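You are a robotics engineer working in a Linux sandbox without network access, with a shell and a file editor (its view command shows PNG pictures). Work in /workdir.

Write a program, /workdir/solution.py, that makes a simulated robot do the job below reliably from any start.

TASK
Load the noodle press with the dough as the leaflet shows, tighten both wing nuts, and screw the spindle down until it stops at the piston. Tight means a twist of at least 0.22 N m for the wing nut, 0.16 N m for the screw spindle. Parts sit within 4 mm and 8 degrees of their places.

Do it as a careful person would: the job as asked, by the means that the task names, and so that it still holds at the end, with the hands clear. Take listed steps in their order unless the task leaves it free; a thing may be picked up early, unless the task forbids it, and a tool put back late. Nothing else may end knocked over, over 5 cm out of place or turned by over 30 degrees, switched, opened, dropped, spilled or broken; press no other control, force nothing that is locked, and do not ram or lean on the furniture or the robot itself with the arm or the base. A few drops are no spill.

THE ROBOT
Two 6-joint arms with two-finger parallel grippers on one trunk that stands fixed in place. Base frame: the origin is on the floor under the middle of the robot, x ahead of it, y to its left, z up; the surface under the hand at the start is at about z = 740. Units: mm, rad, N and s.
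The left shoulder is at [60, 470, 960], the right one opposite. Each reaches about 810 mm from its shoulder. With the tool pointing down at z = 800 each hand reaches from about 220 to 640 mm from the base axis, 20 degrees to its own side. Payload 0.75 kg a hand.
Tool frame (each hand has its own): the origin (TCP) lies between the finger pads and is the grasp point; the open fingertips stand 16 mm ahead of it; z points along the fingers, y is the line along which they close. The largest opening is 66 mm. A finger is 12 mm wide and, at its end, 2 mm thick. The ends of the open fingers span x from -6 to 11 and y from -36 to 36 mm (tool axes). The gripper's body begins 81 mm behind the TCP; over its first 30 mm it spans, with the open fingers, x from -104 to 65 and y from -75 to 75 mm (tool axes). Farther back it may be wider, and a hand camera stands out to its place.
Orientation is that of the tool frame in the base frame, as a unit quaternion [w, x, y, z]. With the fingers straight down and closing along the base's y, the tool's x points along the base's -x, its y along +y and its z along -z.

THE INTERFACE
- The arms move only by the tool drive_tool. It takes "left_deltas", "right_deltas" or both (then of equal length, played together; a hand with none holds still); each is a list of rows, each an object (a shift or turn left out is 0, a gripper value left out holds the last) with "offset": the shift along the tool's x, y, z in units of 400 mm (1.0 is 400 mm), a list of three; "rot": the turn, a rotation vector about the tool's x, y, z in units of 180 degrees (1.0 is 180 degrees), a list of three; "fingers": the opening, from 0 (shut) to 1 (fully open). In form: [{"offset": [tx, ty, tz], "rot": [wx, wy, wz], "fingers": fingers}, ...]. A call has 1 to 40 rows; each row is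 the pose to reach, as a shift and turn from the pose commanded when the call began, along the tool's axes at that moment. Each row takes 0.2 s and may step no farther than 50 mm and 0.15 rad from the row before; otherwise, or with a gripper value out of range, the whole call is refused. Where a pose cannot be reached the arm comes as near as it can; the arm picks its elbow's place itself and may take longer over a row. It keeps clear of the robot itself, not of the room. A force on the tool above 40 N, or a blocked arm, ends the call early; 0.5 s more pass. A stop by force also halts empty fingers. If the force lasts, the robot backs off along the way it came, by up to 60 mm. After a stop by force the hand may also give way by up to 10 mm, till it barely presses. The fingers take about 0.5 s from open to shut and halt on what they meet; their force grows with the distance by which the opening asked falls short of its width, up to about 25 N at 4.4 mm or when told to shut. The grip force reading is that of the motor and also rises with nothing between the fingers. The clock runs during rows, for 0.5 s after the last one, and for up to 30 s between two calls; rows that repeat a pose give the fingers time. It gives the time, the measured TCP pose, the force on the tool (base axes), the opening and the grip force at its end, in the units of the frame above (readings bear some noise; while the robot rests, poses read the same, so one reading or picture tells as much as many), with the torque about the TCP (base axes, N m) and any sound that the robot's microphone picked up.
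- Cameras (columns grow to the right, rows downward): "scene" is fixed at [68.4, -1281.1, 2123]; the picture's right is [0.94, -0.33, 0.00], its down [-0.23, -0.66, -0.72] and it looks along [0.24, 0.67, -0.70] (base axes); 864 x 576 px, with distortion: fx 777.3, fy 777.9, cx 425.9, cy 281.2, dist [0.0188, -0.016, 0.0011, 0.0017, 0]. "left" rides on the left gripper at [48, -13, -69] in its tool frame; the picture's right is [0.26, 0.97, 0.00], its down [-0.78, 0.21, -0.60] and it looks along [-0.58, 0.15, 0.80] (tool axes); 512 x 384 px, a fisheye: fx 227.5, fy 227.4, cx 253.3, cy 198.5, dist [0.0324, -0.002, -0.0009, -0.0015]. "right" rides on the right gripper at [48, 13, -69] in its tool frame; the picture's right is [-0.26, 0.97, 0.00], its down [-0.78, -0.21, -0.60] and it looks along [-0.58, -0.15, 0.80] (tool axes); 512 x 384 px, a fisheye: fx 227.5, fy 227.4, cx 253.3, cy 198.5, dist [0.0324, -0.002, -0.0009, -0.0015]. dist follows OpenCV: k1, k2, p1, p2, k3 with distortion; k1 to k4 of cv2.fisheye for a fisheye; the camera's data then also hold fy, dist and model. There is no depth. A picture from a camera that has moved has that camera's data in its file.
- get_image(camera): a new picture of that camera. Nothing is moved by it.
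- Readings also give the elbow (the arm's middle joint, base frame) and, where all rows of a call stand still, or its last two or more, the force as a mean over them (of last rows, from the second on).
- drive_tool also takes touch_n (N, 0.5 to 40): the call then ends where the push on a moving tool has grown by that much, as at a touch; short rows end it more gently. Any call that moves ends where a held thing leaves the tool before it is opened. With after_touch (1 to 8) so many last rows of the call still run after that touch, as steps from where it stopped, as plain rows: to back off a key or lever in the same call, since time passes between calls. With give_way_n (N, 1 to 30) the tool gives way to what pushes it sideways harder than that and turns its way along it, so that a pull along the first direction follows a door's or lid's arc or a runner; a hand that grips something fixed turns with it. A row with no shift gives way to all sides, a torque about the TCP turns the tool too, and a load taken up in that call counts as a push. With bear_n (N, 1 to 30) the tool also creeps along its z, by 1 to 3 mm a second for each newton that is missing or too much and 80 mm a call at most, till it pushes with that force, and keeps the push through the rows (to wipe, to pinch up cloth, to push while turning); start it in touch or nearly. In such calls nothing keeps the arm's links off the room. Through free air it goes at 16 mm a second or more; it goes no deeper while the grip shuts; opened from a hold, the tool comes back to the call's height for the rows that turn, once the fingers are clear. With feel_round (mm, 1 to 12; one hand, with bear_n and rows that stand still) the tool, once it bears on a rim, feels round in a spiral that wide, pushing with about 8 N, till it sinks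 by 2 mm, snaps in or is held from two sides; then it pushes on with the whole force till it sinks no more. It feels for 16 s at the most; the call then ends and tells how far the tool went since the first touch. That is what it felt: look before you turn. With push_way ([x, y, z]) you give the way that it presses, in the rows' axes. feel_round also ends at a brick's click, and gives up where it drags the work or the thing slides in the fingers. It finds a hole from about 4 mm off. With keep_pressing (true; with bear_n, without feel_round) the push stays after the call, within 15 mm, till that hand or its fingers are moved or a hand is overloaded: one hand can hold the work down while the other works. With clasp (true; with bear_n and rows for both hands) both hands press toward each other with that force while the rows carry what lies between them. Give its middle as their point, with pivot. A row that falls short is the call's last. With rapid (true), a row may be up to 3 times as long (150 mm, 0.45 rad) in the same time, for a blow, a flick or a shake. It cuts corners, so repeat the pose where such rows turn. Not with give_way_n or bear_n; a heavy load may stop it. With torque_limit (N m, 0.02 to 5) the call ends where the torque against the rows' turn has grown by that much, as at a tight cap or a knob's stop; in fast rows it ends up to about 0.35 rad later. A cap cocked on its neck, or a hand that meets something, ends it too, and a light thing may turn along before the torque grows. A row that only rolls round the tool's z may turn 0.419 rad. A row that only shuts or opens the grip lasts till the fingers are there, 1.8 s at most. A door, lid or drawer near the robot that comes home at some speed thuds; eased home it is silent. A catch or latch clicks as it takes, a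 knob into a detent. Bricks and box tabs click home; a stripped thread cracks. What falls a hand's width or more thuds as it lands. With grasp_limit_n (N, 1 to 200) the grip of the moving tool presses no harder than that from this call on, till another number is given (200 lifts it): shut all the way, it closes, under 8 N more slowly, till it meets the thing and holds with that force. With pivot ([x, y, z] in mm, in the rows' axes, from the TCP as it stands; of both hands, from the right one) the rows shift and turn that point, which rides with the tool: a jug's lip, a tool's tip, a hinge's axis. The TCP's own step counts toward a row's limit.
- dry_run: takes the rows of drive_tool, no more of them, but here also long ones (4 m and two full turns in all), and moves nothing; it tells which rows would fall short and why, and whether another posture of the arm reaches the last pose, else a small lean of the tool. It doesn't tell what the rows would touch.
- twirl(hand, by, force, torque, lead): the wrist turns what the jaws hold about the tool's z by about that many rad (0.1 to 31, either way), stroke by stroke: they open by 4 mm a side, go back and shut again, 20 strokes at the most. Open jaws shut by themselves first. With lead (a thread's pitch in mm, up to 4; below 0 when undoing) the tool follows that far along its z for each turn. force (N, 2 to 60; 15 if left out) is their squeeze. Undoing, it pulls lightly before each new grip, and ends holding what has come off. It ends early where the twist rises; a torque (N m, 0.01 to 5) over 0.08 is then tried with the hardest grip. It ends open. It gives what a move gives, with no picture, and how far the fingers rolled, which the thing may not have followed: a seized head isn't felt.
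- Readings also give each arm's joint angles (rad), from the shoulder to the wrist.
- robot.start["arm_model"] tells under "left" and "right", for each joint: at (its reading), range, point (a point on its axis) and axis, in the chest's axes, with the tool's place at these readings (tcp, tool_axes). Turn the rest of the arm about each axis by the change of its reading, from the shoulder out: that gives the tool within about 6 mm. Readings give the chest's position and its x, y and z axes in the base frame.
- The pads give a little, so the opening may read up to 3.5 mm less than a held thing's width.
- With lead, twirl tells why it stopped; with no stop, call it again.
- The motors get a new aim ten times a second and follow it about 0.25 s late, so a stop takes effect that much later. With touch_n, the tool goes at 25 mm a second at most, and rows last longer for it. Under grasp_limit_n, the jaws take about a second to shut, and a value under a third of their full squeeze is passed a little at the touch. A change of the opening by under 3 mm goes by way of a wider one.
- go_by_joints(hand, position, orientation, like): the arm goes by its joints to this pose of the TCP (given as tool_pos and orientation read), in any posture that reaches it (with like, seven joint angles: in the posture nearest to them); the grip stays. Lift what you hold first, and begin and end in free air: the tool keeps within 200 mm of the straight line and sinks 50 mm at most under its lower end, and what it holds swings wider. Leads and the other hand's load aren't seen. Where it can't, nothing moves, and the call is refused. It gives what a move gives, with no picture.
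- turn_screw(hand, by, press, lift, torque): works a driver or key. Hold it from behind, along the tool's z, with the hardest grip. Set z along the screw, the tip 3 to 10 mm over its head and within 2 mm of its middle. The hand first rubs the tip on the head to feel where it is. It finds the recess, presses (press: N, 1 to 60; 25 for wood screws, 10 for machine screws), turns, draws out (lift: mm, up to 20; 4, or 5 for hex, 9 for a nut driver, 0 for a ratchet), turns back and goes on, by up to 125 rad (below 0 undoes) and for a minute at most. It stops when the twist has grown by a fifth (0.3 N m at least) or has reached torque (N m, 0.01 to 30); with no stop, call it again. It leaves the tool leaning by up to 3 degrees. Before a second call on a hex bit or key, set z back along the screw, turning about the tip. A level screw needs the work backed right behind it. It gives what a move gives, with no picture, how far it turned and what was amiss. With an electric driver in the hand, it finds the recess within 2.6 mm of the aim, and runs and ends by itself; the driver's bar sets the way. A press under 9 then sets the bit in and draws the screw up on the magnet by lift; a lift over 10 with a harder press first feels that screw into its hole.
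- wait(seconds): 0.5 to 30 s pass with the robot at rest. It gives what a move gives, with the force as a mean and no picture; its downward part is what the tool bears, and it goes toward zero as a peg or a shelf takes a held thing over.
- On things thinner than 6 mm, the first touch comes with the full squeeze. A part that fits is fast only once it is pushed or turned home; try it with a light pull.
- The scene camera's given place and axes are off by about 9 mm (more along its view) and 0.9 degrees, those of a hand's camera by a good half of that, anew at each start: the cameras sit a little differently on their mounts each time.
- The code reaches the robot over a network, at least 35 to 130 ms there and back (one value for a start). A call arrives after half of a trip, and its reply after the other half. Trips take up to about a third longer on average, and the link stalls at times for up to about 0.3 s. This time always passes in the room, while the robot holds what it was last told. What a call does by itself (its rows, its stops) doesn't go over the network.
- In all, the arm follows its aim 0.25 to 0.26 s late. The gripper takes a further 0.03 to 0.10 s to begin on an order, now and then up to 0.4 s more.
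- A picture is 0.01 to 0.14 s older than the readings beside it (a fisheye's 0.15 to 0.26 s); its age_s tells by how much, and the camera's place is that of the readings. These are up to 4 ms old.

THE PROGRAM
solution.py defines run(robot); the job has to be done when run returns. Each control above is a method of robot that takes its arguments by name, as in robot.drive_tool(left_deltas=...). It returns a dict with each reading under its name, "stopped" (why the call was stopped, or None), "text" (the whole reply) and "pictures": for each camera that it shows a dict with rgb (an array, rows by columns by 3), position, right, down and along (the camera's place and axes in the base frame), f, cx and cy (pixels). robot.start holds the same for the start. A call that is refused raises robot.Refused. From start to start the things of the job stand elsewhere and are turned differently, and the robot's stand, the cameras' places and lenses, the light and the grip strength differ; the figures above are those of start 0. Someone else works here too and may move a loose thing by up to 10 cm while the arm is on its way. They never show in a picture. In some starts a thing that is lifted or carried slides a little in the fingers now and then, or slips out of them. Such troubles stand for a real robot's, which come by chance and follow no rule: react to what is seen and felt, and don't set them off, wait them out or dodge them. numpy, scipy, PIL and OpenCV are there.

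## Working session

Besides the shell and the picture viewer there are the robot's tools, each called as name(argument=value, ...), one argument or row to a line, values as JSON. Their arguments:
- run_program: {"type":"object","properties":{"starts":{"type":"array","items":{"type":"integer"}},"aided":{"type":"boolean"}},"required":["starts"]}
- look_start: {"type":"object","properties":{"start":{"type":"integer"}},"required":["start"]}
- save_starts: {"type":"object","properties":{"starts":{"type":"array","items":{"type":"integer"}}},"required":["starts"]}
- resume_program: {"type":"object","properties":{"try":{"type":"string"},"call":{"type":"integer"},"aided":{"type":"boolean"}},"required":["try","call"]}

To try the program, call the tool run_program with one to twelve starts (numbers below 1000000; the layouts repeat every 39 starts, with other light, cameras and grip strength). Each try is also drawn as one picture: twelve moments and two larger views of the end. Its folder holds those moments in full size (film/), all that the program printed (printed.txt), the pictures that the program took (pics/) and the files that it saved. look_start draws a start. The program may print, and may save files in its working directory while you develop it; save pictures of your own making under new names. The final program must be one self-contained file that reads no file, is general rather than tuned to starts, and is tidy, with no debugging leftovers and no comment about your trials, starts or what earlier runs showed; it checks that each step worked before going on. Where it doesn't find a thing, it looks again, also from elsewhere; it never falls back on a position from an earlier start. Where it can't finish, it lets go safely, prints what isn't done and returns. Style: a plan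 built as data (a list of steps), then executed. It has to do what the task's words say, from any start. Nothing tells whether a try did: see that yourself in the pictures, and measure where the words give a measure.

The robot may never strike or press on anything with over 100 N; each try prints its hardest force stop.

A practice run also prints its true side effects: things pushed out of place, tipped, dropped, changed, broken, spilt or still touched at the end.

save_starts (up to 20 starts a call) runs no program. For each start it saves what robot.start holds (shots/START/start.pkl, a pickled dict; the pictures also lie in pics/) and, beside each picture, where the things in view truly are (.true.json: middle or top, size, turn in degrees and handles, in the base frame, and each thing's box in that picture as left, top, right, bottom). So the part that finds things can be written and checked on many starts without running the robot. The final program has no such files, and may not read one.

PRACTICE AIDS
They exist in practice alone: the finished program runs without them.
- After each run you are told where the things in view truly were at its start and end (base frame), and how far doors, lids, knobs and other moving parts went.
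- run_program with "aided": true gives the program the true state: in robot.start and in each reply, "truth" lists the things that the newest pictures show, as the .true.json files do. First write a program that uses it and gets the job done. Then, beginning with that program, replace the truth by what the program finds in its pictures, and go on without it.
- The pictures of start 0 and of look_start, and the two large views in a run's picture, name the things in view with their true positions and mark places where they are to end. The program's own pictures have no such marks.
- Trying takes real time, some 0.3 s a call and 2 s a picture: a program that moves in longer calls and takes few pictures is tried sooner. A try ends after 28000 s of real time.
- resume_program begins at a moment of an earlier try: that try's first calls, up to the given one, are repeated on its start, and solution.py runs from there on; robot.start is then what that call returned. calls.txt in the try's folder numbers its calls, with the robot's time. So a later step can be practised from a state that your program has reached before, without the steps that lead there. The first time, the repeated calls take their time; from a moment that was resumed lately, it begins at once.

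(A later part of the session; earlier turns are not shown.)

```bash
cd /workdir; cat parts.py arm.py find.py debug.py drop.py tmp/p.py
```

```text
from geo import *
from kin import *


# ---------------------------------------------------------------- shapes, each with its origin under its middle

STUD_SPACING, LEDGE, RING_TOP, SHOULDER, STUD_TOP = 58.0, 83.0, 97.1, 181.0, 208.0


def stand_shape():
    solids = [Tube(IRON, (0, 0, LEDGE), (0, 0, RING_TOP), 39.56, 27.77, rims=(1,), count=(60, 3)),
              Tube(IRON, (0, 0, 77.7), (0, 0, LEDGE), 39.56, 21.5, count=(60, 2))]
    for k in (-1, 1):
        y = k * STUD_SPACING
        solids += [Tube(POST, (0, y, 94.6), (0, y, SHOULDER), 6.95, rims=(1,), count=(16, 16)),
                   Tube(STEEL, (0, y, SHOULDER), (0, y, STUD_TOP), 3.6, rims=(1,), count=(12, 8)),
                   box(IRON, (-10.5, k * 36, 82.2), (10.5, k * 67.3, 94.6), (4, 6, 2))]
    for k in range(3):
        out = turn(Z * k * 2 * math.pi / 3) @ X
        knee = out * 59.9 + Z * 74.7
        solids += [Ball(IRON, out * 96.7 + Z * 6.8, 14.5), Ball(IRON, knee, 7.1, 0),
                   Tube(IRON, out * 36 + Z * 84.3, knee, 7.1, rims=(), count=(8, 5)),
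                   Tube(IRON, knee, out * 96.7 + Z * 13.9, 7.1, rims=(), count=(8, 18))]
    return solids


def bar_shape():
    solids = [Tube(BRASS, (0, 0, 0), (0, 0, 20), 12.35, 7.1, rims=(1,), count=(32, 2))]
    for k in (-1, 1):
        solids += [Tube(BRASS, (k * STUD_SPACING, 0, 0), (k * STUD_SPACING, 0, 14), 12.86, 4.84, count=(32, 2)),
                   box(BRASS, (k * 7.2, -12.86, 0), (k * 52, 12.86, 14), (14, 0, 0))]
    return solids


def nut_shape(top):
    solids = [Tube(top, (0, 0, 11.7), (0, 0, 11.9), 7.85, 4.35, rims=(1,), count=(28, 0)),
              Tube(STEEL, (0, 0, 1), (0, 0, 11.7), 7.85, 4.35, rims=(), count=(8, 0)),
              Tube(STEEL, (0, 0, 0), (0, 0, 1), 9.9, 4.35, rims=(0,), count=(28, 0))]
    outline = ((8, 0), (20.15, 16.4), (16.15, 23.7), (12.25, 23.7), (11.35, 22), (7.6, 13.2))
    lines = [(face + k, face + k + 1, count) for face in (0, 6) for k, count in enumerate((4, 2, 0, 0, 5))]
    for k in (-1, 1):
        solids += [Hull(STEEL, [(k * x, y, z) for y in (-1.8, 1.8) for x, z in outline], lines),
                   box(top, (k * 12.25, -1.8, 23.7), (k * 16.15, 1.8, 24), (2, 2, 0))]
    return solids


def spindle_shape():
    return [Tube(STEEL, (0, 0, 0), (0, 0, 68), 6.0, rims=(0,), count=(16, 16)),
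            Tube(STEEL, (0, 0, 68), (0, 0, 89.6), 9.2, rims=(1,), count=(30, 5)),
            *(Tube(WOOD, (k * 9, 0, 81), (k * 50, 0, 81), 6.4, rims=(1,), count=(16, 20)) for k in (-1, 1))]


def fingers_shape(width):
    solids = []
    for k in (-1, 1):
        corners = [(-0.9, -0.14, 15.3), (9.05, -0.14, 15.3), (-0.9, 1.36, 15.3), (9.05, 1.36, 15.3),
                   (-23.1, 6, -45), (21.55, 6, -45), (-23.1, 22, -45), (21.55, 27.4, -45)]
        inner = width / 2
        solids += [Hull(FINGER, [(x, k * (inner + y), z) for x, y, z in corners], [(0, 1, 8), (0, 4, 30), (3, 7, 30), (1, 3, 1)]),
                   Tube(FINGER, (17.6, k * (inner + 7.1), -50.3), (17.6, k * (inner + 25.4), -50.3), 10.25, count=(40, 10)),
                   box(FINGER, (-22, k * (inner + 8), -85), (22, k * (inner + 24), -52))]
    return solids


SHAPES = {
    'stand': stand_shape(),
    'disc': [Tube(BRASS, (0, 0, 0), (0, 0, 4), 26.5, count=(60, 2))],
    'barrel': [Tube(BRASS, (0, 0, 0), (0, 0, 69.8), 26.8, 24.95, count=(60, 16))],
    'dough': [Tube(DOUGH, (0, 0, 0), (0, 0, 41), 22.1, count=(50, 12))],
    'piston': [Tube(BRASS, (0, 0, 0), (0, 0, 7), 24.1, count=(60, 2)),
               Tube(BRASS, (0, 0, 7), (0, 0, 42.9), 8.9, rims=(1,), count=(24, 10))],
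    'bar': bar_shape(),
    'nut': nut_shape(SHINE),
    'spindle': spindle_shape(),
    'block': [box(WOOD, (-60.3, -35.3, 0), (60.3, 35.3, 22), (20, 12, 3))],
    'saucer': [Tube(SHINE, (0, 0, 0), (0, 0, 10), 51.5, rims=(1,), count=(60, 0))],
    'leaflet': [Hull(DOUGH, [(x, y, z) for y in (-210, 210) for x, z in ((-96.5, 0), (75, 265), (-94, 0))],
                     [(0, 3, 60), (0, 1, 30), (3, 4, 30)])],
}
IN_SHADE = {**SHAPES, 'nut': nut_shape(STEEL)}
MARKS = {**SHAPES, 'nut': nut_shape(SHINE)[:2] + nut_shape(SHINE)[3:],
         'leaflet': [box(SHINE, (-96.5, -210, 0), (-60, 210, 4)),
                     *(box(DOUGH, (-96.5, k * 180, 0), (-70, k * 210, 4)) for k in (-1, 1))]}


def kind_of(name):
    return name.split()[0]


def skin(solids, pitch=5.0):
    """Points all over the surface of some solids."""
    points = []
    for solid in solids:
        if isinstance(solid, Tube):
            u, v = across(solid.axis)
            angles = np.linspace(0, 2 * math.pi, max(8, int(2 * math.pi * solid.radius / pitch)), endpoint=False)[:, None]
            ring = solid.radius * (np.cos(angles) * u + np.sin(angles) * v)
            points += [ring + centre for centre in np.linspace(solid.a, solid.b, int(solid.length / pitch) + 2)]
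        elif isinstance(solid, Ball):
            points.append(solid.centre + solid.radius * unit(lattice(*[(shift_of(way), 1, 4) for way in (X, Y, Z)])[:, :3]))
        else:
            points += [np.linspace(a, b, int(np.linalg.norm(a - b) / pitch) + 2)
                       for a, b in itertools.combinations(solid.corners, 2)]
    points = np.vstack(points)
    return points[np.unique(np.round(points / (0.4 * pitch)), axis=0, return_index=True)[1]]


SKINS = {kind: skin(solids) for kind, solids in SHAPES.items()}
STANDING = frame(Z * TABLE)
RESTS = {
    'stand': [(upright(0, 0, TABLE, k * 2 * math.pi / 3 - 1), 2 * math.pi / 3) for k in range(3)],
    'leaflet': [(upright(0, 0, TABLE, -0.6), 1.2)],
    'block': [(STANDING, math.pi)],
    'saucer': [(STANDING, 0)],
    'disc': [(frame(Z * (TABLE + 40)), 0)],
    'barrel': [(STANDING, 0)],
    'dough': [(STANDING, 0)],
    'piston': [(STANDING, 0)],
    'bar': [(STANDING, math.pi)],
    'nut': [(STANDING, math.pi)],
    'spindle': [(STANDING, math.pi)],
}
ROUND = ('disc', 'barrel', 'dough', 'piston', 'saucer')


def toppled(kind, tilt, roll=0):
    """How a part rests on the table when it is rolled about its axis and leans by that many degrees."""
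    pose = frame(axes=turn(X * math.radians(tilt)) @ about_z(math.radians(roll)))
    points = carry(pose, SKINS[kind])
    return frame(np.r_[-points[:, :2].mean(axis=0), TABLE - points[:, 2].min()]) @ pose


FALLEN = {
    'disc': [(STANDING, 0)],
    'barrel': [(toppled('barrel', 90), math.pi)],
    'dough': [(upright(0, 0, 0, k * math.pi / 8) @ toppled('dough', 90), 0) for k in range(8)],
    'piston': [(toppled('piston', 112), 2 * math.pi)],
    'bar': [(toppled('bar', 90), 2 * math.pi)],
    'nut': [(upright(0, 0, 0, k * math.pi / 6) @ toppled('nut', 90), 0) for k in range(12)],
    'spindle': [(toppled('spindle', 87), 2 * math.pi), (frame(Z * (TABLE + 24)), math.pi)],
}


def any_rests(kind):
    """A choice of all the ways in which a part may lean on other things."""
    tilts = range(0, 91 if kind in ('disc', 'barrel', 'dough') else 121, 15 if kind == 'disc' else 22)
    return [(toppled(kind, tilt, roll), 2 * math.pi) for tilt in tilts for roll in range(0, 180 if tilt and kind not in ROUND else 1, 45)]
from geo import *
from kin import *
from est import *


# ---------------------------------------------------------------- driving the arms

OPEN, JOINT_END = 66.0, 2.93


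class Trouble(Exception):
    """A step has gone wrong in a way that another try may mend."""


class Slipped(Trouble):
    """The held thing has left the fingers."""


class Misplaced(Trouble):
    """A thing is not where it should be."""


def lifted(pose, height):
    return nudge(pose, shift_of(Z * height))


def between(start, end, count):
    step = gap(end, start)
    return [nudge(start, step * (k + 1) / count) for k in range(count)]


def rows_needed(start, end, shift=45.0, spin=0.14):
    step = gap(end, start)
    return math.ceil(max(np.linalg.norm(step[:3]) / shift, np.linalg.norm(step[3:]) / spin, 1e-6))


class Arm:
    """One arm's last order, and how its soft joints sag under its weight and stick, in mrad."""

    SAG = np.array([0, 10.0, 11.1, 31.7, 14.0, -13.0])
    FRICTION, FRICTION_BY_LOAD = np.array([4.6, 2.9, 3.4, 0.7, 1.0, 5.2]), np.array([0, 4.8, 3.7, 12.3, 6.6, 28.0])

    def __init__(self, hand, reply):
        self.hand, self.trim, self.adrift = hand, np.zeros(6), True
        self.command = read_pose(reply, hand)
        self.aim, self.way = joints_for(hand, self.command), np.zeros(6)

    def order(self, joints):
        """The pose to command so that the joints, coming from the last aim, end at these readings."""
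        joints = np.clip(self.aim + wrap(joints - self.aim), -JOINT_END, JOINT_END)
        self.way, self.aim = np.clip(self.way + (joints - self.aim) / 0.003, -1, 1), joints
        tool, points, axes = chain(self.hand, joints)
        load = np.sum(np.cross(Z, carry(tool, (-15, 0, -105)) - points) * axes, axis=1) / 300
        load[1] += 0.8 * np.cross(Z, points[2] - points[1]) @ axes[1] / 300
        lag = (self.FRICTION + self.FRICTION_BY_LOAD * np.abs(load)) * self.way - self.SAG * load
        return chain(self.hand, joints + self.trim + lag / 1000)[0]

    def halt(self, before, after):
        """Guess the command that a stop leaves: the arm stays as far from it as it was before the call."""
        self.aim, self.adrift = joints_for(self.hand, after), True
        self.command = chain(self.hand, self.aim + joints_for(self.hand, self.command) - joints_for(self.hand, before))[0]


class Body:
    """The robot, moved and read in true poses."""

    def __init__(self, robot, estimate):
        self.robot, self.estimate, self.reply = robot, estimate, robot.start
        self.arms = {hand: Arm(hand, robot.start) for hand in SIDE}
        self.first_views = {hand: self.view_of(hand, robot.start) for hand in SIDE}

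    def tool(self, hand):
        return self.estimate.tool(hand, read_joints(self.reply, hand), read_pose(self.reply, hand))

    def aimed(self, hand):
        return chain(hand, self.arms[hand].aim + self.estimate.offsets(hand))[0]

    def width(self, hand):
        return self.reply[hand + '_grip_width']

    def force(self, hand):
        return np.linalg.norm(self.reply[hand + '_force'])

    def view_of(self, hand, reply):
        picture = Picture(reply['pictures'][hand])
        return View(hand, picture, read_joints(self.reply, hand), read_pose(self.reply, hand), self.width(hand))

    def look(self, hand):
        return self.view_of(hand, self.robot.get_image(camera=hand))

    def imagine(self, hand, pose):
        """A view as it would be from a true pose, but for the picture's colours."""
        joints = joints_for(hand, pose) - self.estimate.offsets(hand)
        return View(hand, self.first_views[hand].picture, joints, chain(hand, joints)[0], self.width(hand))

    def anchor(self, hand):
        """Give the arm an absolute order for where it stands, since rows only ever tell it changes."""
        arm = self.arms[hand]
        command = arm.order(joints_for(hand, read_pose(self.reply, hand)))
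        self.reply = self.robot.go_by_joints(
            hand=hand, position=command[:3, 3].tolist(), like=self.reply[hand + '_joint angles'],
            orientation=np.roll(Rotation.from_matrix(command[:3, :3]).as_quat(), 1).tolist())
        arm.command, arm.adrift = command, False

    def drive(self, commands, opening=None, **options):
        """Send each hand's list of commanded poses as rows; gives whether a limit on the torque ended them."""
        for first in range(0, max(map(len, commands.values())), 40):
            for hand, poses in commands.items():
                steps = [inverse(self.arms[hand].command) @ pose for pose in poses[first:first + 40]]
                options[hand + '_deltas'] = [
                    {'offset': np.round(step[:3, 3] / 400, 9).tolist(), 'rot': np.round(turn_of(step) / math.pi, 9).tolist(),
                     **({} if opening is None else {'fingers': min(opening / OPEN, 1.0)})} for step in steps]
            before, self.reply = self.reply, self.robot.drive_tool(**options)
            stopped = self.reply['stopped']
            for hand, poses in commands.items():
                arm, last = self.arms[hand], poses[first:first + 40][-1]
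                if hand + ' hand out of reach' in self.reply['text']:
                    arm.adrift = True
                    if np.linalg.norm(gap(read_pose(self.reply, hand), last)[:3]) > 30:
                        stopped = stopped or 'the %s hand falls short' % hand
                if stopped:
                    arm.halt(read_pose(before, hand), read_pose(self.reply, hand))
                else:
                    arm.command = last
            if stopped and 'torque grew' in stopped:
                return True
            if stopped:
                raise (Slipped if 'left the tool' in stopped else Trouble)(stopped)
        return False

    def follow(self, paths, opening=None, **options):
        """Take each hand through its list of true poses, a row for each."""
        commands = {hand: [self.arms[hand].command] for hand in paths}
        for poses in zip(*paths.values()):
            orders = {hand: self.arms[hand].order(joints_for(hand, pose) - self.estimate.offsets(hand))
                      for hand, pose in zip(paths, poses)}
            count = max(rows_needed(commands[hand][-1], order) for hand, order in orders.items())
            for hand, order in orders.items():
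                commands[hand] += between(commands[hand][-1], order, count)
        self.drive({hand: poses[1:] for hand, poses in commands.items()}, opening, **options)

    def line(self, hand, end, pace=15.0, opening=None):
        start = self.aimed(hand)
        self.follow({hand: between(start, end, rows_needed(start, end, pace, 0.1)) + [end]}, opening)

    def alight(self, hand, end, hop=10.0):
        """Come down to a pose from a little above, which takes up the joints' play alike each time; gives the miss."""
        start, top = self.aimed(hand), lifted(end, hop)
        down = between(top, end, max(4, math.ceil(hop / 4)))
        self.follow({hand: between(start, top, rows_needed(start, top, 12.0, 0.1)) + [top] + down + [end]})
        return gap(self.tool(hand), end)

    def learn(self, hand, share=0.5):
        """Allow for a share of what the arm, at rest in free air, falls short of its aim."""
        arm = self.arms[hand]
        short = np.clip(arm.aim - joints_for(hand, read_pose(self.reply, hand)), -0.015, 0.015)
        arm.trim = np.clip(arm.trim + share * short, -0.014, 0.014)

    def settle(self, hand, end, across, upward, hop=10.0):
        """Alight until the miss is within these bounds, or nearly enough after some tries, or the hand rests on something."""
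        for count in range(6):
            miss, slack = self.alight(hand, end, hop if count == 0 else 10.0), 1 + 0.15 * count
            if (math.hypot(*miss[:2]) < across * slack and abs(miss[2]) < upward * slack) or self.reply[hand + '_force'][2] > 11:
                break
            self.learn(hand)
< truncated lines 313-354 >
...hift_of(Y), 18, 25), (shift_of(Z), 2.5, 3)), []
    shots = [(view.picture, frame(), fingers_shape(view.width), ()) for view in views]
    for picture, _, solids, _ in shots:
        found = [search(picture, solids, nudge(told, shift_of(Z * depth)), grid) for depth in np.linspace(-28, 28, 9)]
        guesses += [pose for pose, _ in sorted(found, key=lambda entry: -entry[1])[:3]]
    return max((fit_all(shots, pose, np.repeat([5, 0.005], 3), told) for pose in guesses), key=lambda entry: entry[1])


def unhidden(picture, scene):
    """Which pixels show neither a thing of the scene nor the lens's rim."""
    pixels = np.stack(np.meshgrid(np.arange(1.5, picture.width, 4), np.arange(1.5, picture.height, 4)), axis=-1)
    depth, _ = cast(scene, np.zeros(3), picture.rays(pixels.reshape(-1, 2)))
    clear = np.isinf(depth).reshape(pixels.shape[:2]) & picture.inside(pixels, 0)
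    return cv2.resize(cv2.erode(clear.astype(np.uint8), np.ones((3, 3))), (picture.width, picture.height),
                      interpolation=cv2.INTER_NEAREST) > 0


def shown_at(picture, camera, clear, height):
    """The cells of the grid that a picture shows at that height, and the rows and columns of their pixels."""
    cells = np.nonzero(np.linalg.norm(GRID[..., :2] - camera[:2, 3], axis=-1) < 480)
    pixels = picture.pixels(carry(inverse(camera), GRID[cells] + Z * height))
    cols, rows = np.rint(np.clip(pixels, 0, [picture.width - 1, picture.height - 1])).astype(int).T
    shown = picture.inside(pixels) & clear[rows, cols]
    return (cells[0][shown], cells[1][shown]), (rows[shown], cols[shown])


def likeness(picture, camera, clear):
    """For each stuff, how much each pixel looks like it rather than like the table."""
    cells, pixels = shown_at(picture, camera, clear, TABLE)
    shade = np.log(picture.colour + 8)
    middle = shade[pixels][(np.abs(GRID[cells][:, :2] - [480, 0]) < [170, 480]).all(axis=1)]
    ratio = shade - np.median(middle if len(middle) > 50 else shade[clear], axis=0)
    plain = (clear & (np.abs(ratio @ GREY) < 0.4) & (np.abs(ratio @ YELLOW) < 0.12)).astype(np.float32)
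    ratio -= cv2.blur(ratio * plain[..., None], (71, 71)) / (cv2.blur(plain, (71, 71))[..., None] + 0.03)
    speck = np.abs((shade - np.log(cv2.medianBlur(picture.rgb, 25) + 8.0)) @ GREY)
    dark, white, yellow, red, speck = (np.clip(value, 0, 1) for value in (
        ratio @ GREY / -0.45, ratio @ GREY / 0.3, (ratio @ YELLOW - 0.1) / 0.35,
        (ratio[..., 0] - ratio[..., 1] - 0.25) / 0.15, speck / 0.25))
    steel = speck * (1 - yellow)
    return {IRON: dark * (1 - yellow), POST: steel, STEEL: steel, SHINE: np.maximum(steel, white * (1 - yellow)),
            BRASS: np.maximum(yellow * (1 - red), 0.5 * white), DOUGH: white * (1 - yellow), WOOD: red}


def layers_in(sights):
    """A function that gives how much all pictures together show a stuff over the grid at a height.

    sights holds (picture, camera, unhidden pixels, likeness).
    """
    @functools.lru_cache(None)
    def layer(height, stuff):
        total, count = np.zeros(GRID.shape[:2], np.float32), np.full(GRID.shape[:2], 0.5, np.float32)
        for picture, camera, clear, like in sights:
            cells, pixels = shown_at(picture, camera, clear, height)
            total[cells] += like[stuff][pixels]
            count[cells] += 1
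        return total / count

    return layer


def likely_poses(layer, kind, rest, period, allowed, most, lifts=(0,)):
    """The likeliest poses, with their scores, of a thing that rests so and looks the same when turned by period.

    Each level slice of the thing is matched against the layer at its height.
    """
    slices = {}
    for solid in MARKS[kind]:
        points = carry(rest, skin([solid], 3.0))
        for height in GRID_Z:
            cut = points[np.abs(points[:, 2] - height) <= LAYER / 2]
            if len(cut) > 5:
                slices.setdefault((height, solid.stuff), []).append(cut)
    reach = max(np.linalg.norm(cut[:, :2], axis=1).max() for cuts in slices.values() for cut in cuts)
    half, yaws = int(reach / CELL) + 8, np.arange(0, period + 1e-6, min(15 / reach, 0.5))
    window = tuple(slice(max(cells.min() - half, 0), cells.max() + half) for cells in np.nonzero(allowed))
    scores = np.zeros((len(yaws), len(lifts)) + allowed[window].shape, np.float32)
    for ((height, stuff), cuts), (k, yaw) in itertools.product(slices.items(), enumerate(yaws)):
        shape = np.zeros((2 * half + 1, 2 * half + 1), np.float32)
        for cut in cuts:
            corners = np.rint(cut @ about_z(yaw).T / CELL)[:, [1, 0]].astype(np.int32) + half
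            cv2.fillConvexPoly(shape, cv2.convexHull(np.ascontiguousarray(corners)), 1)
        margin = cv2.dilate(shape, np.ones((9, 9))) - cv2.dilate(shape, np.ones((3, 3)))
        kernel = (shape / shape.sum() - margin / margin.sum()) / len(slices)
        scores[k] += [cv2.filter2D(layer(height + lift, stuff)[window], -1, kernel) for lift in lifts]
    best, found, apart = np.where(allowed[window], scores.max(axis=(0, 1)), -1), [], max(5, half // 5)
    for _ in range(most):
        i, j = np.unravel_index(best.argmax(), best.shape)
        k, lift = np.unravel_index(scores[..., i, j].argmax(), scores.shape[:2])
        found.append((upright(*GRID[window][i, j, :2], lifts[lift], yaws[k]) @ rest, best[i, j]))
        best[max(i - apart, 0):i + apart + 1, max(j - apart, 0):j + apart + 1] = -1
    return found


def table_edge(sights, behind):
    """The x of the table's front edge: the last strong, long, straight edge that lies before the given x."""
    steps = []
    for picture, camera, clear, _ in sights:
        cells, pixels = shown_at(picture, camera, clear, TABLE)
        laid = np.full(GRID.shape, np.nan)
        laid[cells] = np.log(picture.colour[pixels] + 8)
        steps.append(np.minimum(np.linalg.norm(laid[2:] - laid[:-2], axis=-1), 0.25)[:, np.abs(GRID_Y) < 450])
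    steps = np.hstack(steps)
    profile = np.nansum(steps, axis=1) / (np.isfinite(steps).sum(axis=1) + 20)
    profile = (profile - np.roll(profile, -4))[GRID_X[1:-1] < behind]
    return GRID_X[1:-1][np.flatnonzero(profile >= 0.75 * profile.max())[-1]]


# ---------------------------------------------------------------- practice only
import pickle, time, os, traceback, json
np.set_printoptions(precision=1, suppress=True, linewidth=220)
DEG=np.array([1,1,1,57.3,57.3,57.3]); R=math.radians
NAMES={'noodle disc':'disc','press barrel':'barrel','rice dough roll':'dough','piston':'piston','bridge bar':'bar','wing nut':'nut','screw spindle':'spindle','parts block':'block','press stand':'stand'}
LOG=open('trace.txt','w')
def say(*a):
    print(f'#{SPY.n} t{SPY.t:.0f}',*a,file=LOG,flush=True)
def small(r):
    o={k:v for k,v in r.items() if k!='text'}
    if o.get('pictures'): o['pictures']={c:{**p,'rgb':cv2.imencode('.jpg',np.asarray(p['rgb']),[cv2.IMWRITE_JPEG_QUALITY,96,cv2.IMWRITE_JPEG_SAMPLING_FACTOR,cv2.IMWRITE_JPEG_SAMPLING_FACTOR_444])[1]} for c,p in o['pictures'].items()}
    return o
class Spy:
    def __init__(s,robot): s.r=robot; s.start=robot.start; s.Refused=robot.Refused; s.log=[('start',{},small(robot.start))]; s.n=0; s.t=0; s.truth=robot.start.get('truth'); s.pics=0
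    def __getattr__(s,name):
        def call(**kw):
            r=getattr(s.r,name)(**kw); s.n+=1; s.log.append((name,kw,small(r))); s.t=r.get('time',s.t)
            if name=='get_image': s.truth=r.get('truth'); s.pics+=1
            if r.get('stopped') and 'torque grew' not in r['stopped']: say('STOPPED',r['stopped'])
            for l in r['text'].split('\n'):
                if 'sound' in l or 'heard' in l or 'short' in l: say('TEXT',l[:200])
            return r
        return call
    def save(s): pickle.dump(s.log,open('log.pkl','wb'))
def true_of(name,near):
    c=[t for t in SPY.truth or [] if NAMES.get(t['name'])==kind_of(name)]
    if not c: return ''
    t=min(c,key=lambda t:np.linalg.norm(np.array(t['centre'][:2])-near[:2])); st=[t for t in SPY.truth if t['name']=='press stand']
    o=f"TRUE {t['centre'][:2]} z{t['foot_top_z'][0]-740} yaw{t['yaw']} tilt{t['tilt']}"
    return o
def wrap_(cls,name,after):
    f=getattr(cls,name) if cls else globals()[name]
    def g(*a,**k):
        r=f(*a,**k); after(r,*a,**k); return r
    setattr(cls,name,g) if cls else globals().__setitem__(name,g)
_sight=World.sight
def sight_(s,v,name,least=SURE):
    a=s.at(name); r=_sight(s,v,name,least)
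    SHARES.clear()
    if least<1: say(f'  sight {name} p{SPY.pics} {r:.2f}',s.at(name)[:2,3],f'{yaw_of(s.at(name))*57.3:.1f} d',gap(s.at(name),a)[:2],true_of(name,a[:3,3]) if name!='stand' else '')
    return r
World.sight=sight_
wrap_(None,'hunt',lambda r,*a: SHARES.append(round(r[1],2)))
SHARES=[]
def found_(r,s,v,name,c,pose,pv,d):
    P=r[0]; w=s.estimate.camera(v)@c@(pose if P is None else P)
    say(f'  {"held" if name==s.held else "rider"} {name} p{SPY.pics}',*SHARES,*(['NONE'] if P is None else ['MOVED'*r[1]+' d',gap(P,pose)*DEG,'' if name==s.held else P[:3,3]]),f'tilt {tilt_of(w)*57.3:.1f}',true_of(name,w[:3,3])); SHARES.clear()
wrap_(World,'find_on',found_)
wrap_(None,'find_mount',lambda r,*a: say(' mount',r[0][:3,3],round(r[1],2)))
wrap_(World,'find',lambda r,s,name,*a: say(' find',name,r))
wrap_(Body,'alight',lambda r,s,h,e,hop=10: say(f'  alight hop{hop:.0f}',r*DEG,'F',s.reply[h+'_force']))
wrap_(Body,'grip',lambda r,s,hs,o,f=200: o==0 and say('  grip',[(s.width(h),s.reply[h+'_finger_force']) for h in hs],'F',[s.reply[h+'_force'] for h in hs]))
wrap_(Body,'roll',lambda r,s,h,a,**k: a>0 and say(f'  roll {a:.2f} stop {r} T',s.reply[h+'_wrist_torque'],'F',s.reply[h+'_force'],'miss',gap(s.tool(h),s.aimed(h))[:3],'w',s.width(h)))
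wrap_(None,'plan_work_spot',lambda r,*a: say(' spot',r[0] and [(c[:2,3],round(yaw_of(c)*57.3)) for c in r[0]],r[1]))
wrap_(Job,'recover',lambda r,s,t: (say('RECOVER',t),print(f'  #{SPY.n} trouble:',t)))
_pc=plan_carry
def plan_carry(things,name,least=-12.0,**k):
    p=_pc(things,name,least,**k)
    if least<0 and p.hand and np.allclose(things['stand'],JOB.world.at('stand')): z=p.grasp[:3,2]; say(f' plan {name} {p.hand} merit {p.merit:.1f} lean {math.degrees(math.atan2(z[0],-z[2])):.0f} side {z[1]*57.3:.0f} yaw {p.yaw*57.3:.0f}')
    return p
class Pk(pickle.Pickler):
    def persistent_id(s,o):
        if o is SPY: return 'SPY'
        if o is JOB.body.reply: return 'SPY'
        return o.__name__ if isinstance(o,type) and globals().get(o.__name__) is o and o.__module__==Pk.__module__ else None
class Un(pickle.Unpickler):
    def persistent_load(s,n): return globals()[n]
def run(robot):
    global SPY,JOB
    SPY=Spy(robot); first=0; cfg=json.load(open('/workdir/cfg.json')); c0=time.process_time()
    if robot.start['time']>0:
        job,first,SPY.n,SPY.pics=Un(open(f"/workdir/runs/{cfg['resume']}.pkl",'rb')).load(); job.body.reply=robot.start; SPY.t=robot.start['time']
    else: job=Job(SPY)
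    JOB=job; marks=[]
    try:
        for k,(words,*step) in list(enumerate(PLAN))[first:cfg.get('last',99)+1]:
            say('STEP',k,words); Pk(open(f'ck{k}.pkl','wb')).dump((job,k,SPY.n,SPY.pics)); marks.append(f'{k}@{SPY.n}')
            trouble=job.attempt(*step)
            if trouble: print('FAILED',words,trouble); say('FAILED',trouble); job.attempt(Job.give_up); break
        else: Pk(open(f'ck{k+1}.pkl','wb')).dump((job,k+1,SPY.n,SPY.pics))
    except Exception: print(traceback.format_exc()[-900:])
    print(' '.join(marks),f'end@{SPY.n} t{SPY.t:.0f} cpu{time.process_time()-c0:.0f} pics{SPY.pics}'); SPY.save()


# ---------------------------------------------------------------- practice only: let parts fall on their way
import random
_route=Job.route; DROPPED=set()
def route_(s,hand,end):
    w,b=s.world,s.body; cfg=json.load(open('/workdir/cfg.json'))
    if w.hand==hand and w.held in cfg.get('drop',[]) and w.held not in DROPPED:
        DROPPED.add(w.held); rnd=random.Random(int(b.reply['left_tool_pos'][0]*10)+len(DROPPED))
        if b.arms[hand].adrift: b.anchor(hand)
        rows=plan_route(s.room(),hand,b.aimed(hand),end,b.width(hand),carry(w.hold,SKINS[kind_of(w.held)]))
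        k=max(1,int(len(rows)*rnd.uniform(*cfg.get('frac',[0.05,0.9])))); width=b.width(hand)
        b.follow({hand:rows[:k]}); b.follow({hand:rows[k:k+2] or rows[-1:]},min(width+14,66))
        say('DROP',w.held,k,len(rows),(b.tool(hand)@w.hold)[:3,3]); print('drop',w.held,k,len(rows),(b.tool(hand)@w.hold)[:3,3])
        b.grip([hand],0); raise Slipped('dropped on purpose')
    return _route(s,hand,end)
Job.route=route_
import sys; sys.path.insert(0,'/workdir')
from off import *
from plan import *
def layout(s):
    T=truths(f'x_start{s}'); T={k.replace('nut','nut '):v for k,v in T.items()}
    if 'leaflet' in T: T['leaflet']=T['leaflet']@upright(0,0,0,math.pi/2)
    if 'block' not in T:
        c=(T['disc'][:3,3]+T['spindle'][:3,3])/2; d=T['disc'][:3,3]-c; T['block']=upright(c[0],c[1],740,math.atan2(d[1],d[0]))
    return T
def desc(p):
    if p.hand is None: return 'NONE'
    z=p.grasp[:3,2]; return f"{p.hand[0]}{p.merit:.0f}/{math.degrees(math.atan2(z[0],-z[2])):.0f}"+(f"s{math.degrees(z[1]):.0f}" if abs(z[1])>.01 else '')+'H'*(p.grip.along>0)
def load(T,n):
    p=plan_carry(T,n); o=desc(p)
    if p.hand:
        take=off_table(T[n]@p.turn@p.grasp,p.grip.floor); park=pointing((330,SIDE[p.hand]*380,1050),0); g=p.grip
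        put=seat_pose(T,n,SEATS[n].entry+25,p.yaw)@p.grasp
        try:
            r1=plan_route(Room(T),p.hand,park,lifted(take,RISE),g.opening)
            r2=plan_route(Room(T,n),p.hand,lifted(take,RISE),put,g.width,carry(inverse(p.grasp),SKINS[kind_of(n)]))
            o+=f'({len(r2)},{max(q[2,3] for q in r2)-put[2,3]:.0f})'
        except Trouble as e: o+='(NOROUTE)'
    T[n]=seat_pose(T,n,SEATS[n].rest,p.yaw or 0); return o
if __name__=='__main__':
  for s in map(int,sys.argv[1:]):
    T=layout(s); t=time.time(); o=[str(s)]; R_=['disc','barrel','dough','piston']; home=T['stand']
    if plan_carry(T,'disc').merit<0:
        c=plan_disc_spot(T,home[0,3]-234); o.append('S'+str(c and (gap(c[1],c[0])*[1,1,1,57,57,57]).round()[[0,1,5]]))
        if c: T['stand']=c[1]
    for n in R_: o.append(load(T,n))
    t1=time.time(); rest=['bar','nut 1','nut 2','spindle']; edge=home[0,3]-234; c,bl=plan_work_spot(T,R_,edge); t2=time.time()
    if c:
        for n in bl:
            p=plan_carry(T,n,hands=['right'],to_seat=False); pl=next(free_places(T,n,'right',inverse(pinch(3,10,0)),edge,400,swept(c)))[0]; o.append(f"[{n} {desc(p)} {None if pl is None else pl[:2,3].round()}]"); T[n]=pl
        o.append(f"| {len(c)} {c[-1][0,3]-home[0,3]:.0f},{c[-1][1,3]-home[1,3]:.0f},{yaw_of(c[-1])*57.3:.0f} |"); T=with_stand_at(T,R_,c[-1])
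        for n in rest: o.append(load(T,n))
        T['nut 1'][2,3]-=7;T['nut 2'][2,3]-=7;T['spindle'][2,3]-=11
        o.append('' if plan_holds(T,R_+rest,[c[-1],home]) else 'NOHOME')
    else: o.append('NO SPOT')
    print(' '.join(o),f't {t1-t:.0f} {t2-t1:.0f} {time.time()-t2:.0f}',flush=True)
```

```bash
cd /workdir; export OMP_NUM_THREADS=1; (timeout 560 python3 tmp/p.py $(seq 0 2 38) > tmp/pa.txt 2>&1 &) ; timeout 560 python3 tmp/p.py $(seq 1 2 37) > tmp/pb.txt 2>&1; sleep 5; cat tmp/pa.txt tmp/pb.txt | sort -n
```

```text
0 l4/-49(46,32) l6/-21(14,61) l8/-35(11,2) r7/-42(14,3) | 2 -140,-120,0 | r12/0(15,1) r11/0(15,0) r9/-28(13,12) l6/35(16,0)  t 4 1 0
1 l4/-49(14,38) l10/-14(12,11) l9/-14(10,17) r8/-28(14,2) | 2 -100,-100,0 | r12/0(12,1) r11/-7(17,0) r12/0(13,2) l8/-42(40,0)  t 2 0 0
2 l4/-49(43,34) l6/-21(14,59) l8/-35(11,6) l8/-35(10,5) | 2 -140,-120,0 | r12/0(12,1) r11/0(17,0) r12/0(12,0) l0/28H(16,0)  t 4 6 0
3 l4/-49(40,3) l10/-14(12,32) l9/-14(13,11) l9/-28(44,5) [bar r6/0 [ 400. -400.]] | 2 -140,-160,0 | r12/0(16,0) r11/-7(17,8) r12/0(12,0) l8/-42(45,0)  t 3 1 1
4 l4/-49(44,45) l10/-14(17,37) r11/7(10,19) r11/7(12,7) | 2 -60,-40,0 | r12/0(19,2) r11/-7(12,2) r12/0(12,2) l7/28(14,3)  t 4 0 0
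5 l4/-49(46,2) l10/-14(9,31) l9/-14(18,21) l9/-14(43,6) | 2 -100,-100,0 | r10/-7(39,2) r11/-7(13,12) r12/0(16,2) l8/-35(17,1)  t 3 0 0
6 l4/-49(44,2) l10/-14(12,11) l9/-14(18,9) r8/-28(12,8) | 2 -80,-100,14 | r10/-14(12,1) r11/0(17,12) r12/0(18,3) l8/-42(45,-0)  t 2 0 1
7 l4/-49(50,16) l10/-14(10,32) l9/-14(11,7) l9/-14(40,14) | 2 -100,-100,0 | r12/0(12,2) r11/-7(18,0) r12/0(20,2) l8/-35(46,0)  t 2 0 0
8 l8/0(20,47) l12/0(18,24) l11/0(10,6) l11/0(11,16) | 2 -100,-120,0 | r12/0(17,4) r11/0(17,3) r12/0(14,3) l9/-21(31,2)  t 2 0 0
9 l4/-49(47,31) l4/63(16,69) l9/-14(17,3) l9/-21(41,8) | 2 -100,-100,0 | r12/0(19,0) r11/-14(16,0) r12/0(19,3) l7/35(16,0)  t 5 0 1
10 l4/-49(50,18) l10/-14(14,15) l9/-14(11,9) l9/-28(12,0) | 2 -140,-160,0 | r12/0(17,0) r9/-28(14,30) r12/0(12,2) l0/-49H(18,0)  t 2 2 1
11 l4/-49(41,35) l10/-14(10,35) l7/42(11,15) r8/-28(13,7) | 2 -80,-100,14 | r12/0(13,8) r11/0(13,10) r12/0(13,1) l7/-49(16,0)  t 3 0 1
12 l4/-49(44,37) l10/-14(13,12) l9/-14(10,20) l9/-21(12,17) [bar NONE [ 370. -400.]] | 2 -140,-160,0 | r12/0(16,0) r11/-7(11,0) r11/-7(23,7) l8/-35(17,-0)  t 3 2 1
13 l4/-49(47,35) l10/-14(11,8) l9/-14(12,9) l9/-21(10,6) [nut 1 r7/0 [ 370. -400.]] | 2 -140,-160,0 | r12/0(13,2) r11/-7(16,3) r12/0(12,7) l8/-35(17,-0)  t 3 1 0
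14 l4/-49(41,34) l7/-21(13,28) l9/-14(13,8) r8/-28(12,7) [bar r6/0 [ 340. -430.]] | 2 -120,-100,0 | r12/0(21,1) r11/0(14,15) r12/0(15,2) l7/28(16,0)  t 3 5 0
15 l4/-49(50,31) r10/-14(12,10) l8/-35(18,5) r10/-14(15,7) | 2 -60,-80,0 | r12/0(17,0) r11/0(14,3) r12/0(14,2) l-5/-50s8H(13,0)  t 2 5 0
16 S[  0.   0. -14.] l3/-49(17,46) r11/-7(9,28) r10/-21(12,1) r11/7(11,7) | 2 -60,-40,-14 | r12/0(13,2) r11/-7(18,9) r12/0(12,2) l7/-49(15,1)  t 2 0 1
17 l7/0(19,9) l10/-14(11,28) l10/7(19,0) l10/7(14,17) | 2 -100,-60,14 | r12/0(16,2) r10/-21(12,7) r12/0(13,1) l10/-21(17,2)  t 2 1 0
18 l3/-49(44,3) r6/-21(12,7) l7/-42(16,7) r9/-35(13,0) [nut 1 r7/0 [ 370. -400.]] | 2 -100,-100,0 | r10/-14(35,3) r11/0(17,-0) r12/0(12,0) l7/-56(49,2)  t 3 1 1
19 l3/-49(15,0) r6/-21(12,31) r8/-35(12,1) r9/-35(14,11) | 2 -100,-100,0 | r12/0(22,0) r11/-14(20,0) r12/0(12,1) l7/-56(44,5)  t 2 0 1
20 l7/0(20,30) l11/7(12,12) l10/7(19,-0) l10/-14(10,5) | 2 -80,-80,0 | r12/0(12,1) r11/-7(15,-0) r12/0(12,0) l9/-28(14,3)  t 2 0 0
21 l4/-49(44,39) r11/7(10,9) l9/-21(20,3) r10/-7(11,6) | 2 -60,-40,0 | r12/0(12,1) r11/-7(20,9) r12/0(13,1) l9/-35(44,0)  t 3 0 0
22 l4/-49(43,11) l10/-14(11,10) l9/-14(11,16) r8/-28(13,6) | 2 -100,-100,0 | r12/0(15,2) r11/-7(13,2) r12/0(12,1) l8/-35(46,0)  t 3 0 0
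23 l7/0(21,32) l11/7(12,13) l10/7(11,26) l10/-7(15,1) [nut 2 r6/-14 [ 370. -400.]] | 2 -120,-140,0 | r12/0(12,2) r9/-7(39,3) r12/0(13,2) l9/-28(18,0)  t 2 2 0
24 l7/0(20,31) l11/7(10,31) l10/7(18,0) l10/-7(42,6) | 2 -120,-140,0 | r12/0(13,8) r11/-7(13,2) r12/0(20,0) l9/-35(42,-0)  t 2 0 0
25 l3/-49(40,3) l2/49(17,92) l7/-42(18,8) r9/-35(12,0) | 2 -100,-100,0 | r12/0(12,2) r11/0(23,16) r12/0(12,1) l7/-56(48,1)  t 3 0 1
26 l8/0(26,52) l12/0(9,29) l10/-14(13,4) l9/-35(41,3) [nut 1 r7/0 [ 370. -400.]] | 2 -100,-200,0 | r11/0(12,2) r11/-7(16,3) r12/0(12,1) l8/-35(24,0)  t 2 2 0
27 S[  0.   0. -14.] l2/-49(47,41) r5/63(10,6) r10/-21(10,17) r10/-14(10,8) | 2 -120,-40,-14 | r12/0(18,3) r11/0(20,25) r12/0(12,0) l-0/35H(15,0)  t 4 11 1
28 l4/-49(38,3) l10/-14(10,32) l9/-21(45,0) l9/-14(39,14) | 2 -100,-100,0 | r12/0(18,0) r7/0(13,10) r12/0(14,2) l8/-35(44,0)  t 3 0 1
29 l3/-49(45,18) l5/63(33,5) l7/-42(11,3) r6/-49(16,0) [nut 1 r7/0 [ 400. -400.]] [bar NONE [ 460. -460.]] | 2 -140,-160,0 | r12/0(16,0) r11/0(15,15) r12/0(13,0) l6/-56(17,-0)  t 4 9 1
30 l7/0(19,32) l11/7(13,2) l10/7(21,0) r7/-42(14,8) | 2 -140,-140,0 | r12/0(13,2) r9/-28(13,-0) r12/0(12,0) l9/-28(16,0)  t 2 1 0
31 l4/-49(48,30) l10/-14(15,22) l9/-14(17,9) l9/-14(44,6) | 2 -120,-80,14 | r12/0(14,0) r10/-14(43,7) r12/0(12,1) l9/-28(43,0)  t 3 1 1
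32 l4/7(28,95) l11/7(13,16) l10/7(11,8) l10/-14(11,6) [bar r6/0 [ 370. -400.]] | 2 -60,-260,14 | r12/0(14,2) r7/21(16,3) r12/0(12,1) l6/-63(18,1)  t 3 2 1
33 l4/-49(46,32) l6/-21(14,55) l8/-35(10,6) l8/-35(13,16) [bar NONE [ 340. -400.]] | 2 -80,-140,14 | r12/0(14,2) r10/7(14,3) r12/0(31,1) l7/-56(16,1)  t 3 2 1
34 l4/-49(44,3) l4/63(9,7) l8/-35(11,14) l7/-49(12,4) | 2 -140,-200,0 | r10/-21(11,3) r5/-14(15,0) r12/0(18,2) l7/-56(48,0)  t 3 0 1
35 l3/-49(46,12) l4/63(10,-0) l7/-42(15,6) l7/-42(10,5) | 2 -140,-160,0 | r12/0(18,8) r9/-28(12,25) r12/0(11,2) l6/-63(18,0)  t 3 0 1
36 l4/-49(40,3) l10/-14(11,10) l9/-14(16,9) r8/-28(12,7) | 2 -140,-80,0 | r12/0(14,1) r9/7(21,0) r12/0(13,1) l9/-28(14,3)  t 3 1 1
37 l7/0(20,51) l11/7(12,12) l10/7(16,7) l9/-21(12,1) [nut 1 r7/0 [ 370. -400.]] | 2 -120,-140,0 | r11/-7(13,3) r11/-7(16,3) r12/0(11,10) l7/28(18,0)  t 2 2 0
38 l3/-49(47,10) r6/-21(13,46) l7/-42(18,2) r9/-35(15,3) | 2 -100,-100,0 | r4/-14(21,30) r11/0(15,11) r12/0(12,2) l7/-56(49,2)  t 3 0 1
```

```bash
cd /workdir; sed -n 150,175p arm.py; sed -n 1,32p find.py; sed -n 274,288p plan.py; cat tmp/ck.py tmp/fn.sh tmp/n13.py
```

```text
        self.follow({hand: between(start, top, rows_needed(start, top, 12.0, 0.1)) + [top] + down + [end]})
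        return gap(self.tool(hand), end)

    def learn(self, hand, share=0.5):
        """Allow for a share of what the arm, at rest in free air, falls short of its aim."""
        arm = self.arms[hand]
        short = np.clip(arm.aim - joints_for(hand, read_pose(self.reply, hand)), -0.015, 0.015)
        arm.trim = np.clip(arm.trim + share * short, -0.014, 0.014)

    def settle(self, hand, end, across, upward, hop=10.0):
        """Alight until the miss is within these bounds, or nearly enough after some tries, or the hand rests on something."""
        for count in range(6):
            miss, slack = self.alight(hand, end, hop if count == 0 else 10.0), 1 + 0.15 * count
            if (math.hypot(*miss[:2]) < across * slack and abs(miss[2]) < upward * slack) or self.reply[hand + '_force'][2] > 11:
                break
            self.learn(hand)
        return miss

    def grip(self, hands, opening, force=200):
        self.drive({hand: [self.arms[hand].command] * 2 for hand in hands}, opening, grasp_limit_n=force)

    def roll(self, hand, angle, pace=0.4, **options):
        """Turn the last joint alone, clockwise as seen along the fingers."""
        arm, count = self.arms[hand], int(abs(angle) / pace) + 1
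        arm.aim = arm.aim - SIDE[hand] * angle * np.eye(6)[5]
        return self.drive({hand: [arm.command @ upright(0, 0, 0, angle * (k + 1) / count) for k in range(count)]}, **options)
from geo import *
from kin import *
from est import *
from parts import *


# ---------------------------------------------------------------- finding things

CELL, LAYER = 4.0, 10.0
GRID_X, GRID_Y, GRID_Z = np.arange(160, 980, CELL), np.arange(-680, 680, CELL), TABLE + np.arange(5, 100, LAYER)
GRID = np.stack(np.meshgrid(GRID_X, GRID_Y, [0.0], indexing='ij'), axis=-1)[:, :, 0]


def fit_all(shots, pose, doubt, anchor):
    """Refine a pose to several pictures at once, and give how well it fits; a shot is (picture, camera, solids, others)."""
    prior = np.diag(doubt ** -2)

    def fitted(picture, camera, solids, others, doubt, reach, anchor):
        back, axes = inverse(camera), block_diag(camera[:3, :3], camera[:3, :3])
        seen, share, information = fit(picture, solids, back @ pose, axes.T * doubt, others, (reach,), back @ anchor)
        return camera @ seen, share, axes @ information @ axes.T

    for reach in (8, 6, 4, 3, 2, 2):
        fits = [fitted(*shot, doubt, reach, anchor) for shot in shots]
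        pull = sum((information + prior) @ gap(seen, anchor) for seen, _, information in fits)
        pose = nudge(anchor, np.linalg.solve(prior + sum(information for _, _, information in fits), pull))
    return pose, np.mean([fitted(*shot, doubt / 100, 2, pose)[1] for shot in shots])


def find_mount(views, told):
    """Where the tool truly is in its camera's frame, from the fingers at several openings; and how well that fits."""
    grid, guesses = lattice((shift_of(X), 18, 25), (shift_of(Y), 18, 25), (shift_of(Z), 2.5, 3)), []


def in_the_way(things, names, corners):
    """Those of the named things that the stand would come too near on its way."""
    points, first = swept(corners), carry(corners[0], SKINS['stand'])
    rooms = {name: Room({name: things[name]}) for name in names}
    return [name for name, room in rooms.items() if room.round(points) < min(14.0, room.round(first) - 1)]


def plan_holds(things, riders, corners):
    """Each hand's grasp for sliding the stand along a way, or None."""
    grasps = {hand: plan_post_grasp(things, riders, hand, corners) for hand in SIDE}
    return {hand: grasp for hand, (_, grasp) in grasps.items()} if all(merit > 2 for merit, _ in grasps.values()) else None


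"""load a dev checkpoint offline"""
import sys,pickle; sys.path.insert(0,'/workdir')
import job as J
from job import *
import geo,kin,est,parts,arm,find,world,plan
np.set_printoptions(precision=1, suppress=True, linewidth=220)
DEG=np.array([1,1,1,57.3,57.3,57.3])
class Un(pickle.Unpickler):
    def persistent_load(s,n): return None if n=='SPY' else getattr(J,n)
def ck(run,k):
    j=Un(open(f'/workdir/runs/{run}/ck{k}.pkl','rb')).load()[0]
    for a,v in (('fallen',set()),('last_seen',{})):
        if not hasattr(j.world,a): setattr(j.world,a,v)
    return j
def log(run):
    L=pickle.load(open(f'/workdir/runs/{run}/log.pkl','rb'))
    for n,kw,r in L:
        for p in (r.get('pictures') or {}).values():
            if p['rgb'].ndim<3: p['rgb']=cv2.imdecode(p['rgb'],1)
    return L
def views(run):
    out=[]; last=None
    for n,kw,r in log(run):
        if 'left_tool_pos' in r: last=r
        if n=='get_image':
            h=kw['camera']; v=View(h,Picture(r['pictures'][h]),read_joints(last,h),read_pose(last,h),last[h+'_grip_width']); v.truth=r.get('truth'); out.append(v)
    return out
p () 
{ 
    echo "== $1";
    awk -v a=$2 -v b=$3 '{n=substr($1,2)+0} n>=a&&n<=b' runs/$1/trace.txt | cut -c1-${4:-150}
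}
import sys; sys.path.insert(0,'tmp')
from ck import *
from dv import draw, sheet
run=sys.argv[1]; V=views(run); j=ck(run,1); w=j.world; vs=V[2:14]
j.find_stand(vs); w.edge=table_edge(w.sights(vs,'stand'),w.at('stand')[0,3]-70); print('edge',w.edge, w.at('stand')[:3,3])
for n in TO_FIND[:-1]: print(n,w.find(n,vs), n in w.slots and w.at(n)[:2,3])
s=w.sights(vs); g=likely_poses(s,'nut',*RESTS['nut'][0],w.free_cells('nut'),8)
for p,sc in g:
    w.expect_at('nut 2',p,3,0.08); print(p[:2,3],round(yaw_of(p)*57.3),round(float(sc),2),[round(w.sight(v,'nut 2',1),2) for v in w.best_views(vs,'nut 2')[:3]])
sheet([draw(v.picture,[],1.0) for v in vs[6:12]],3)
```

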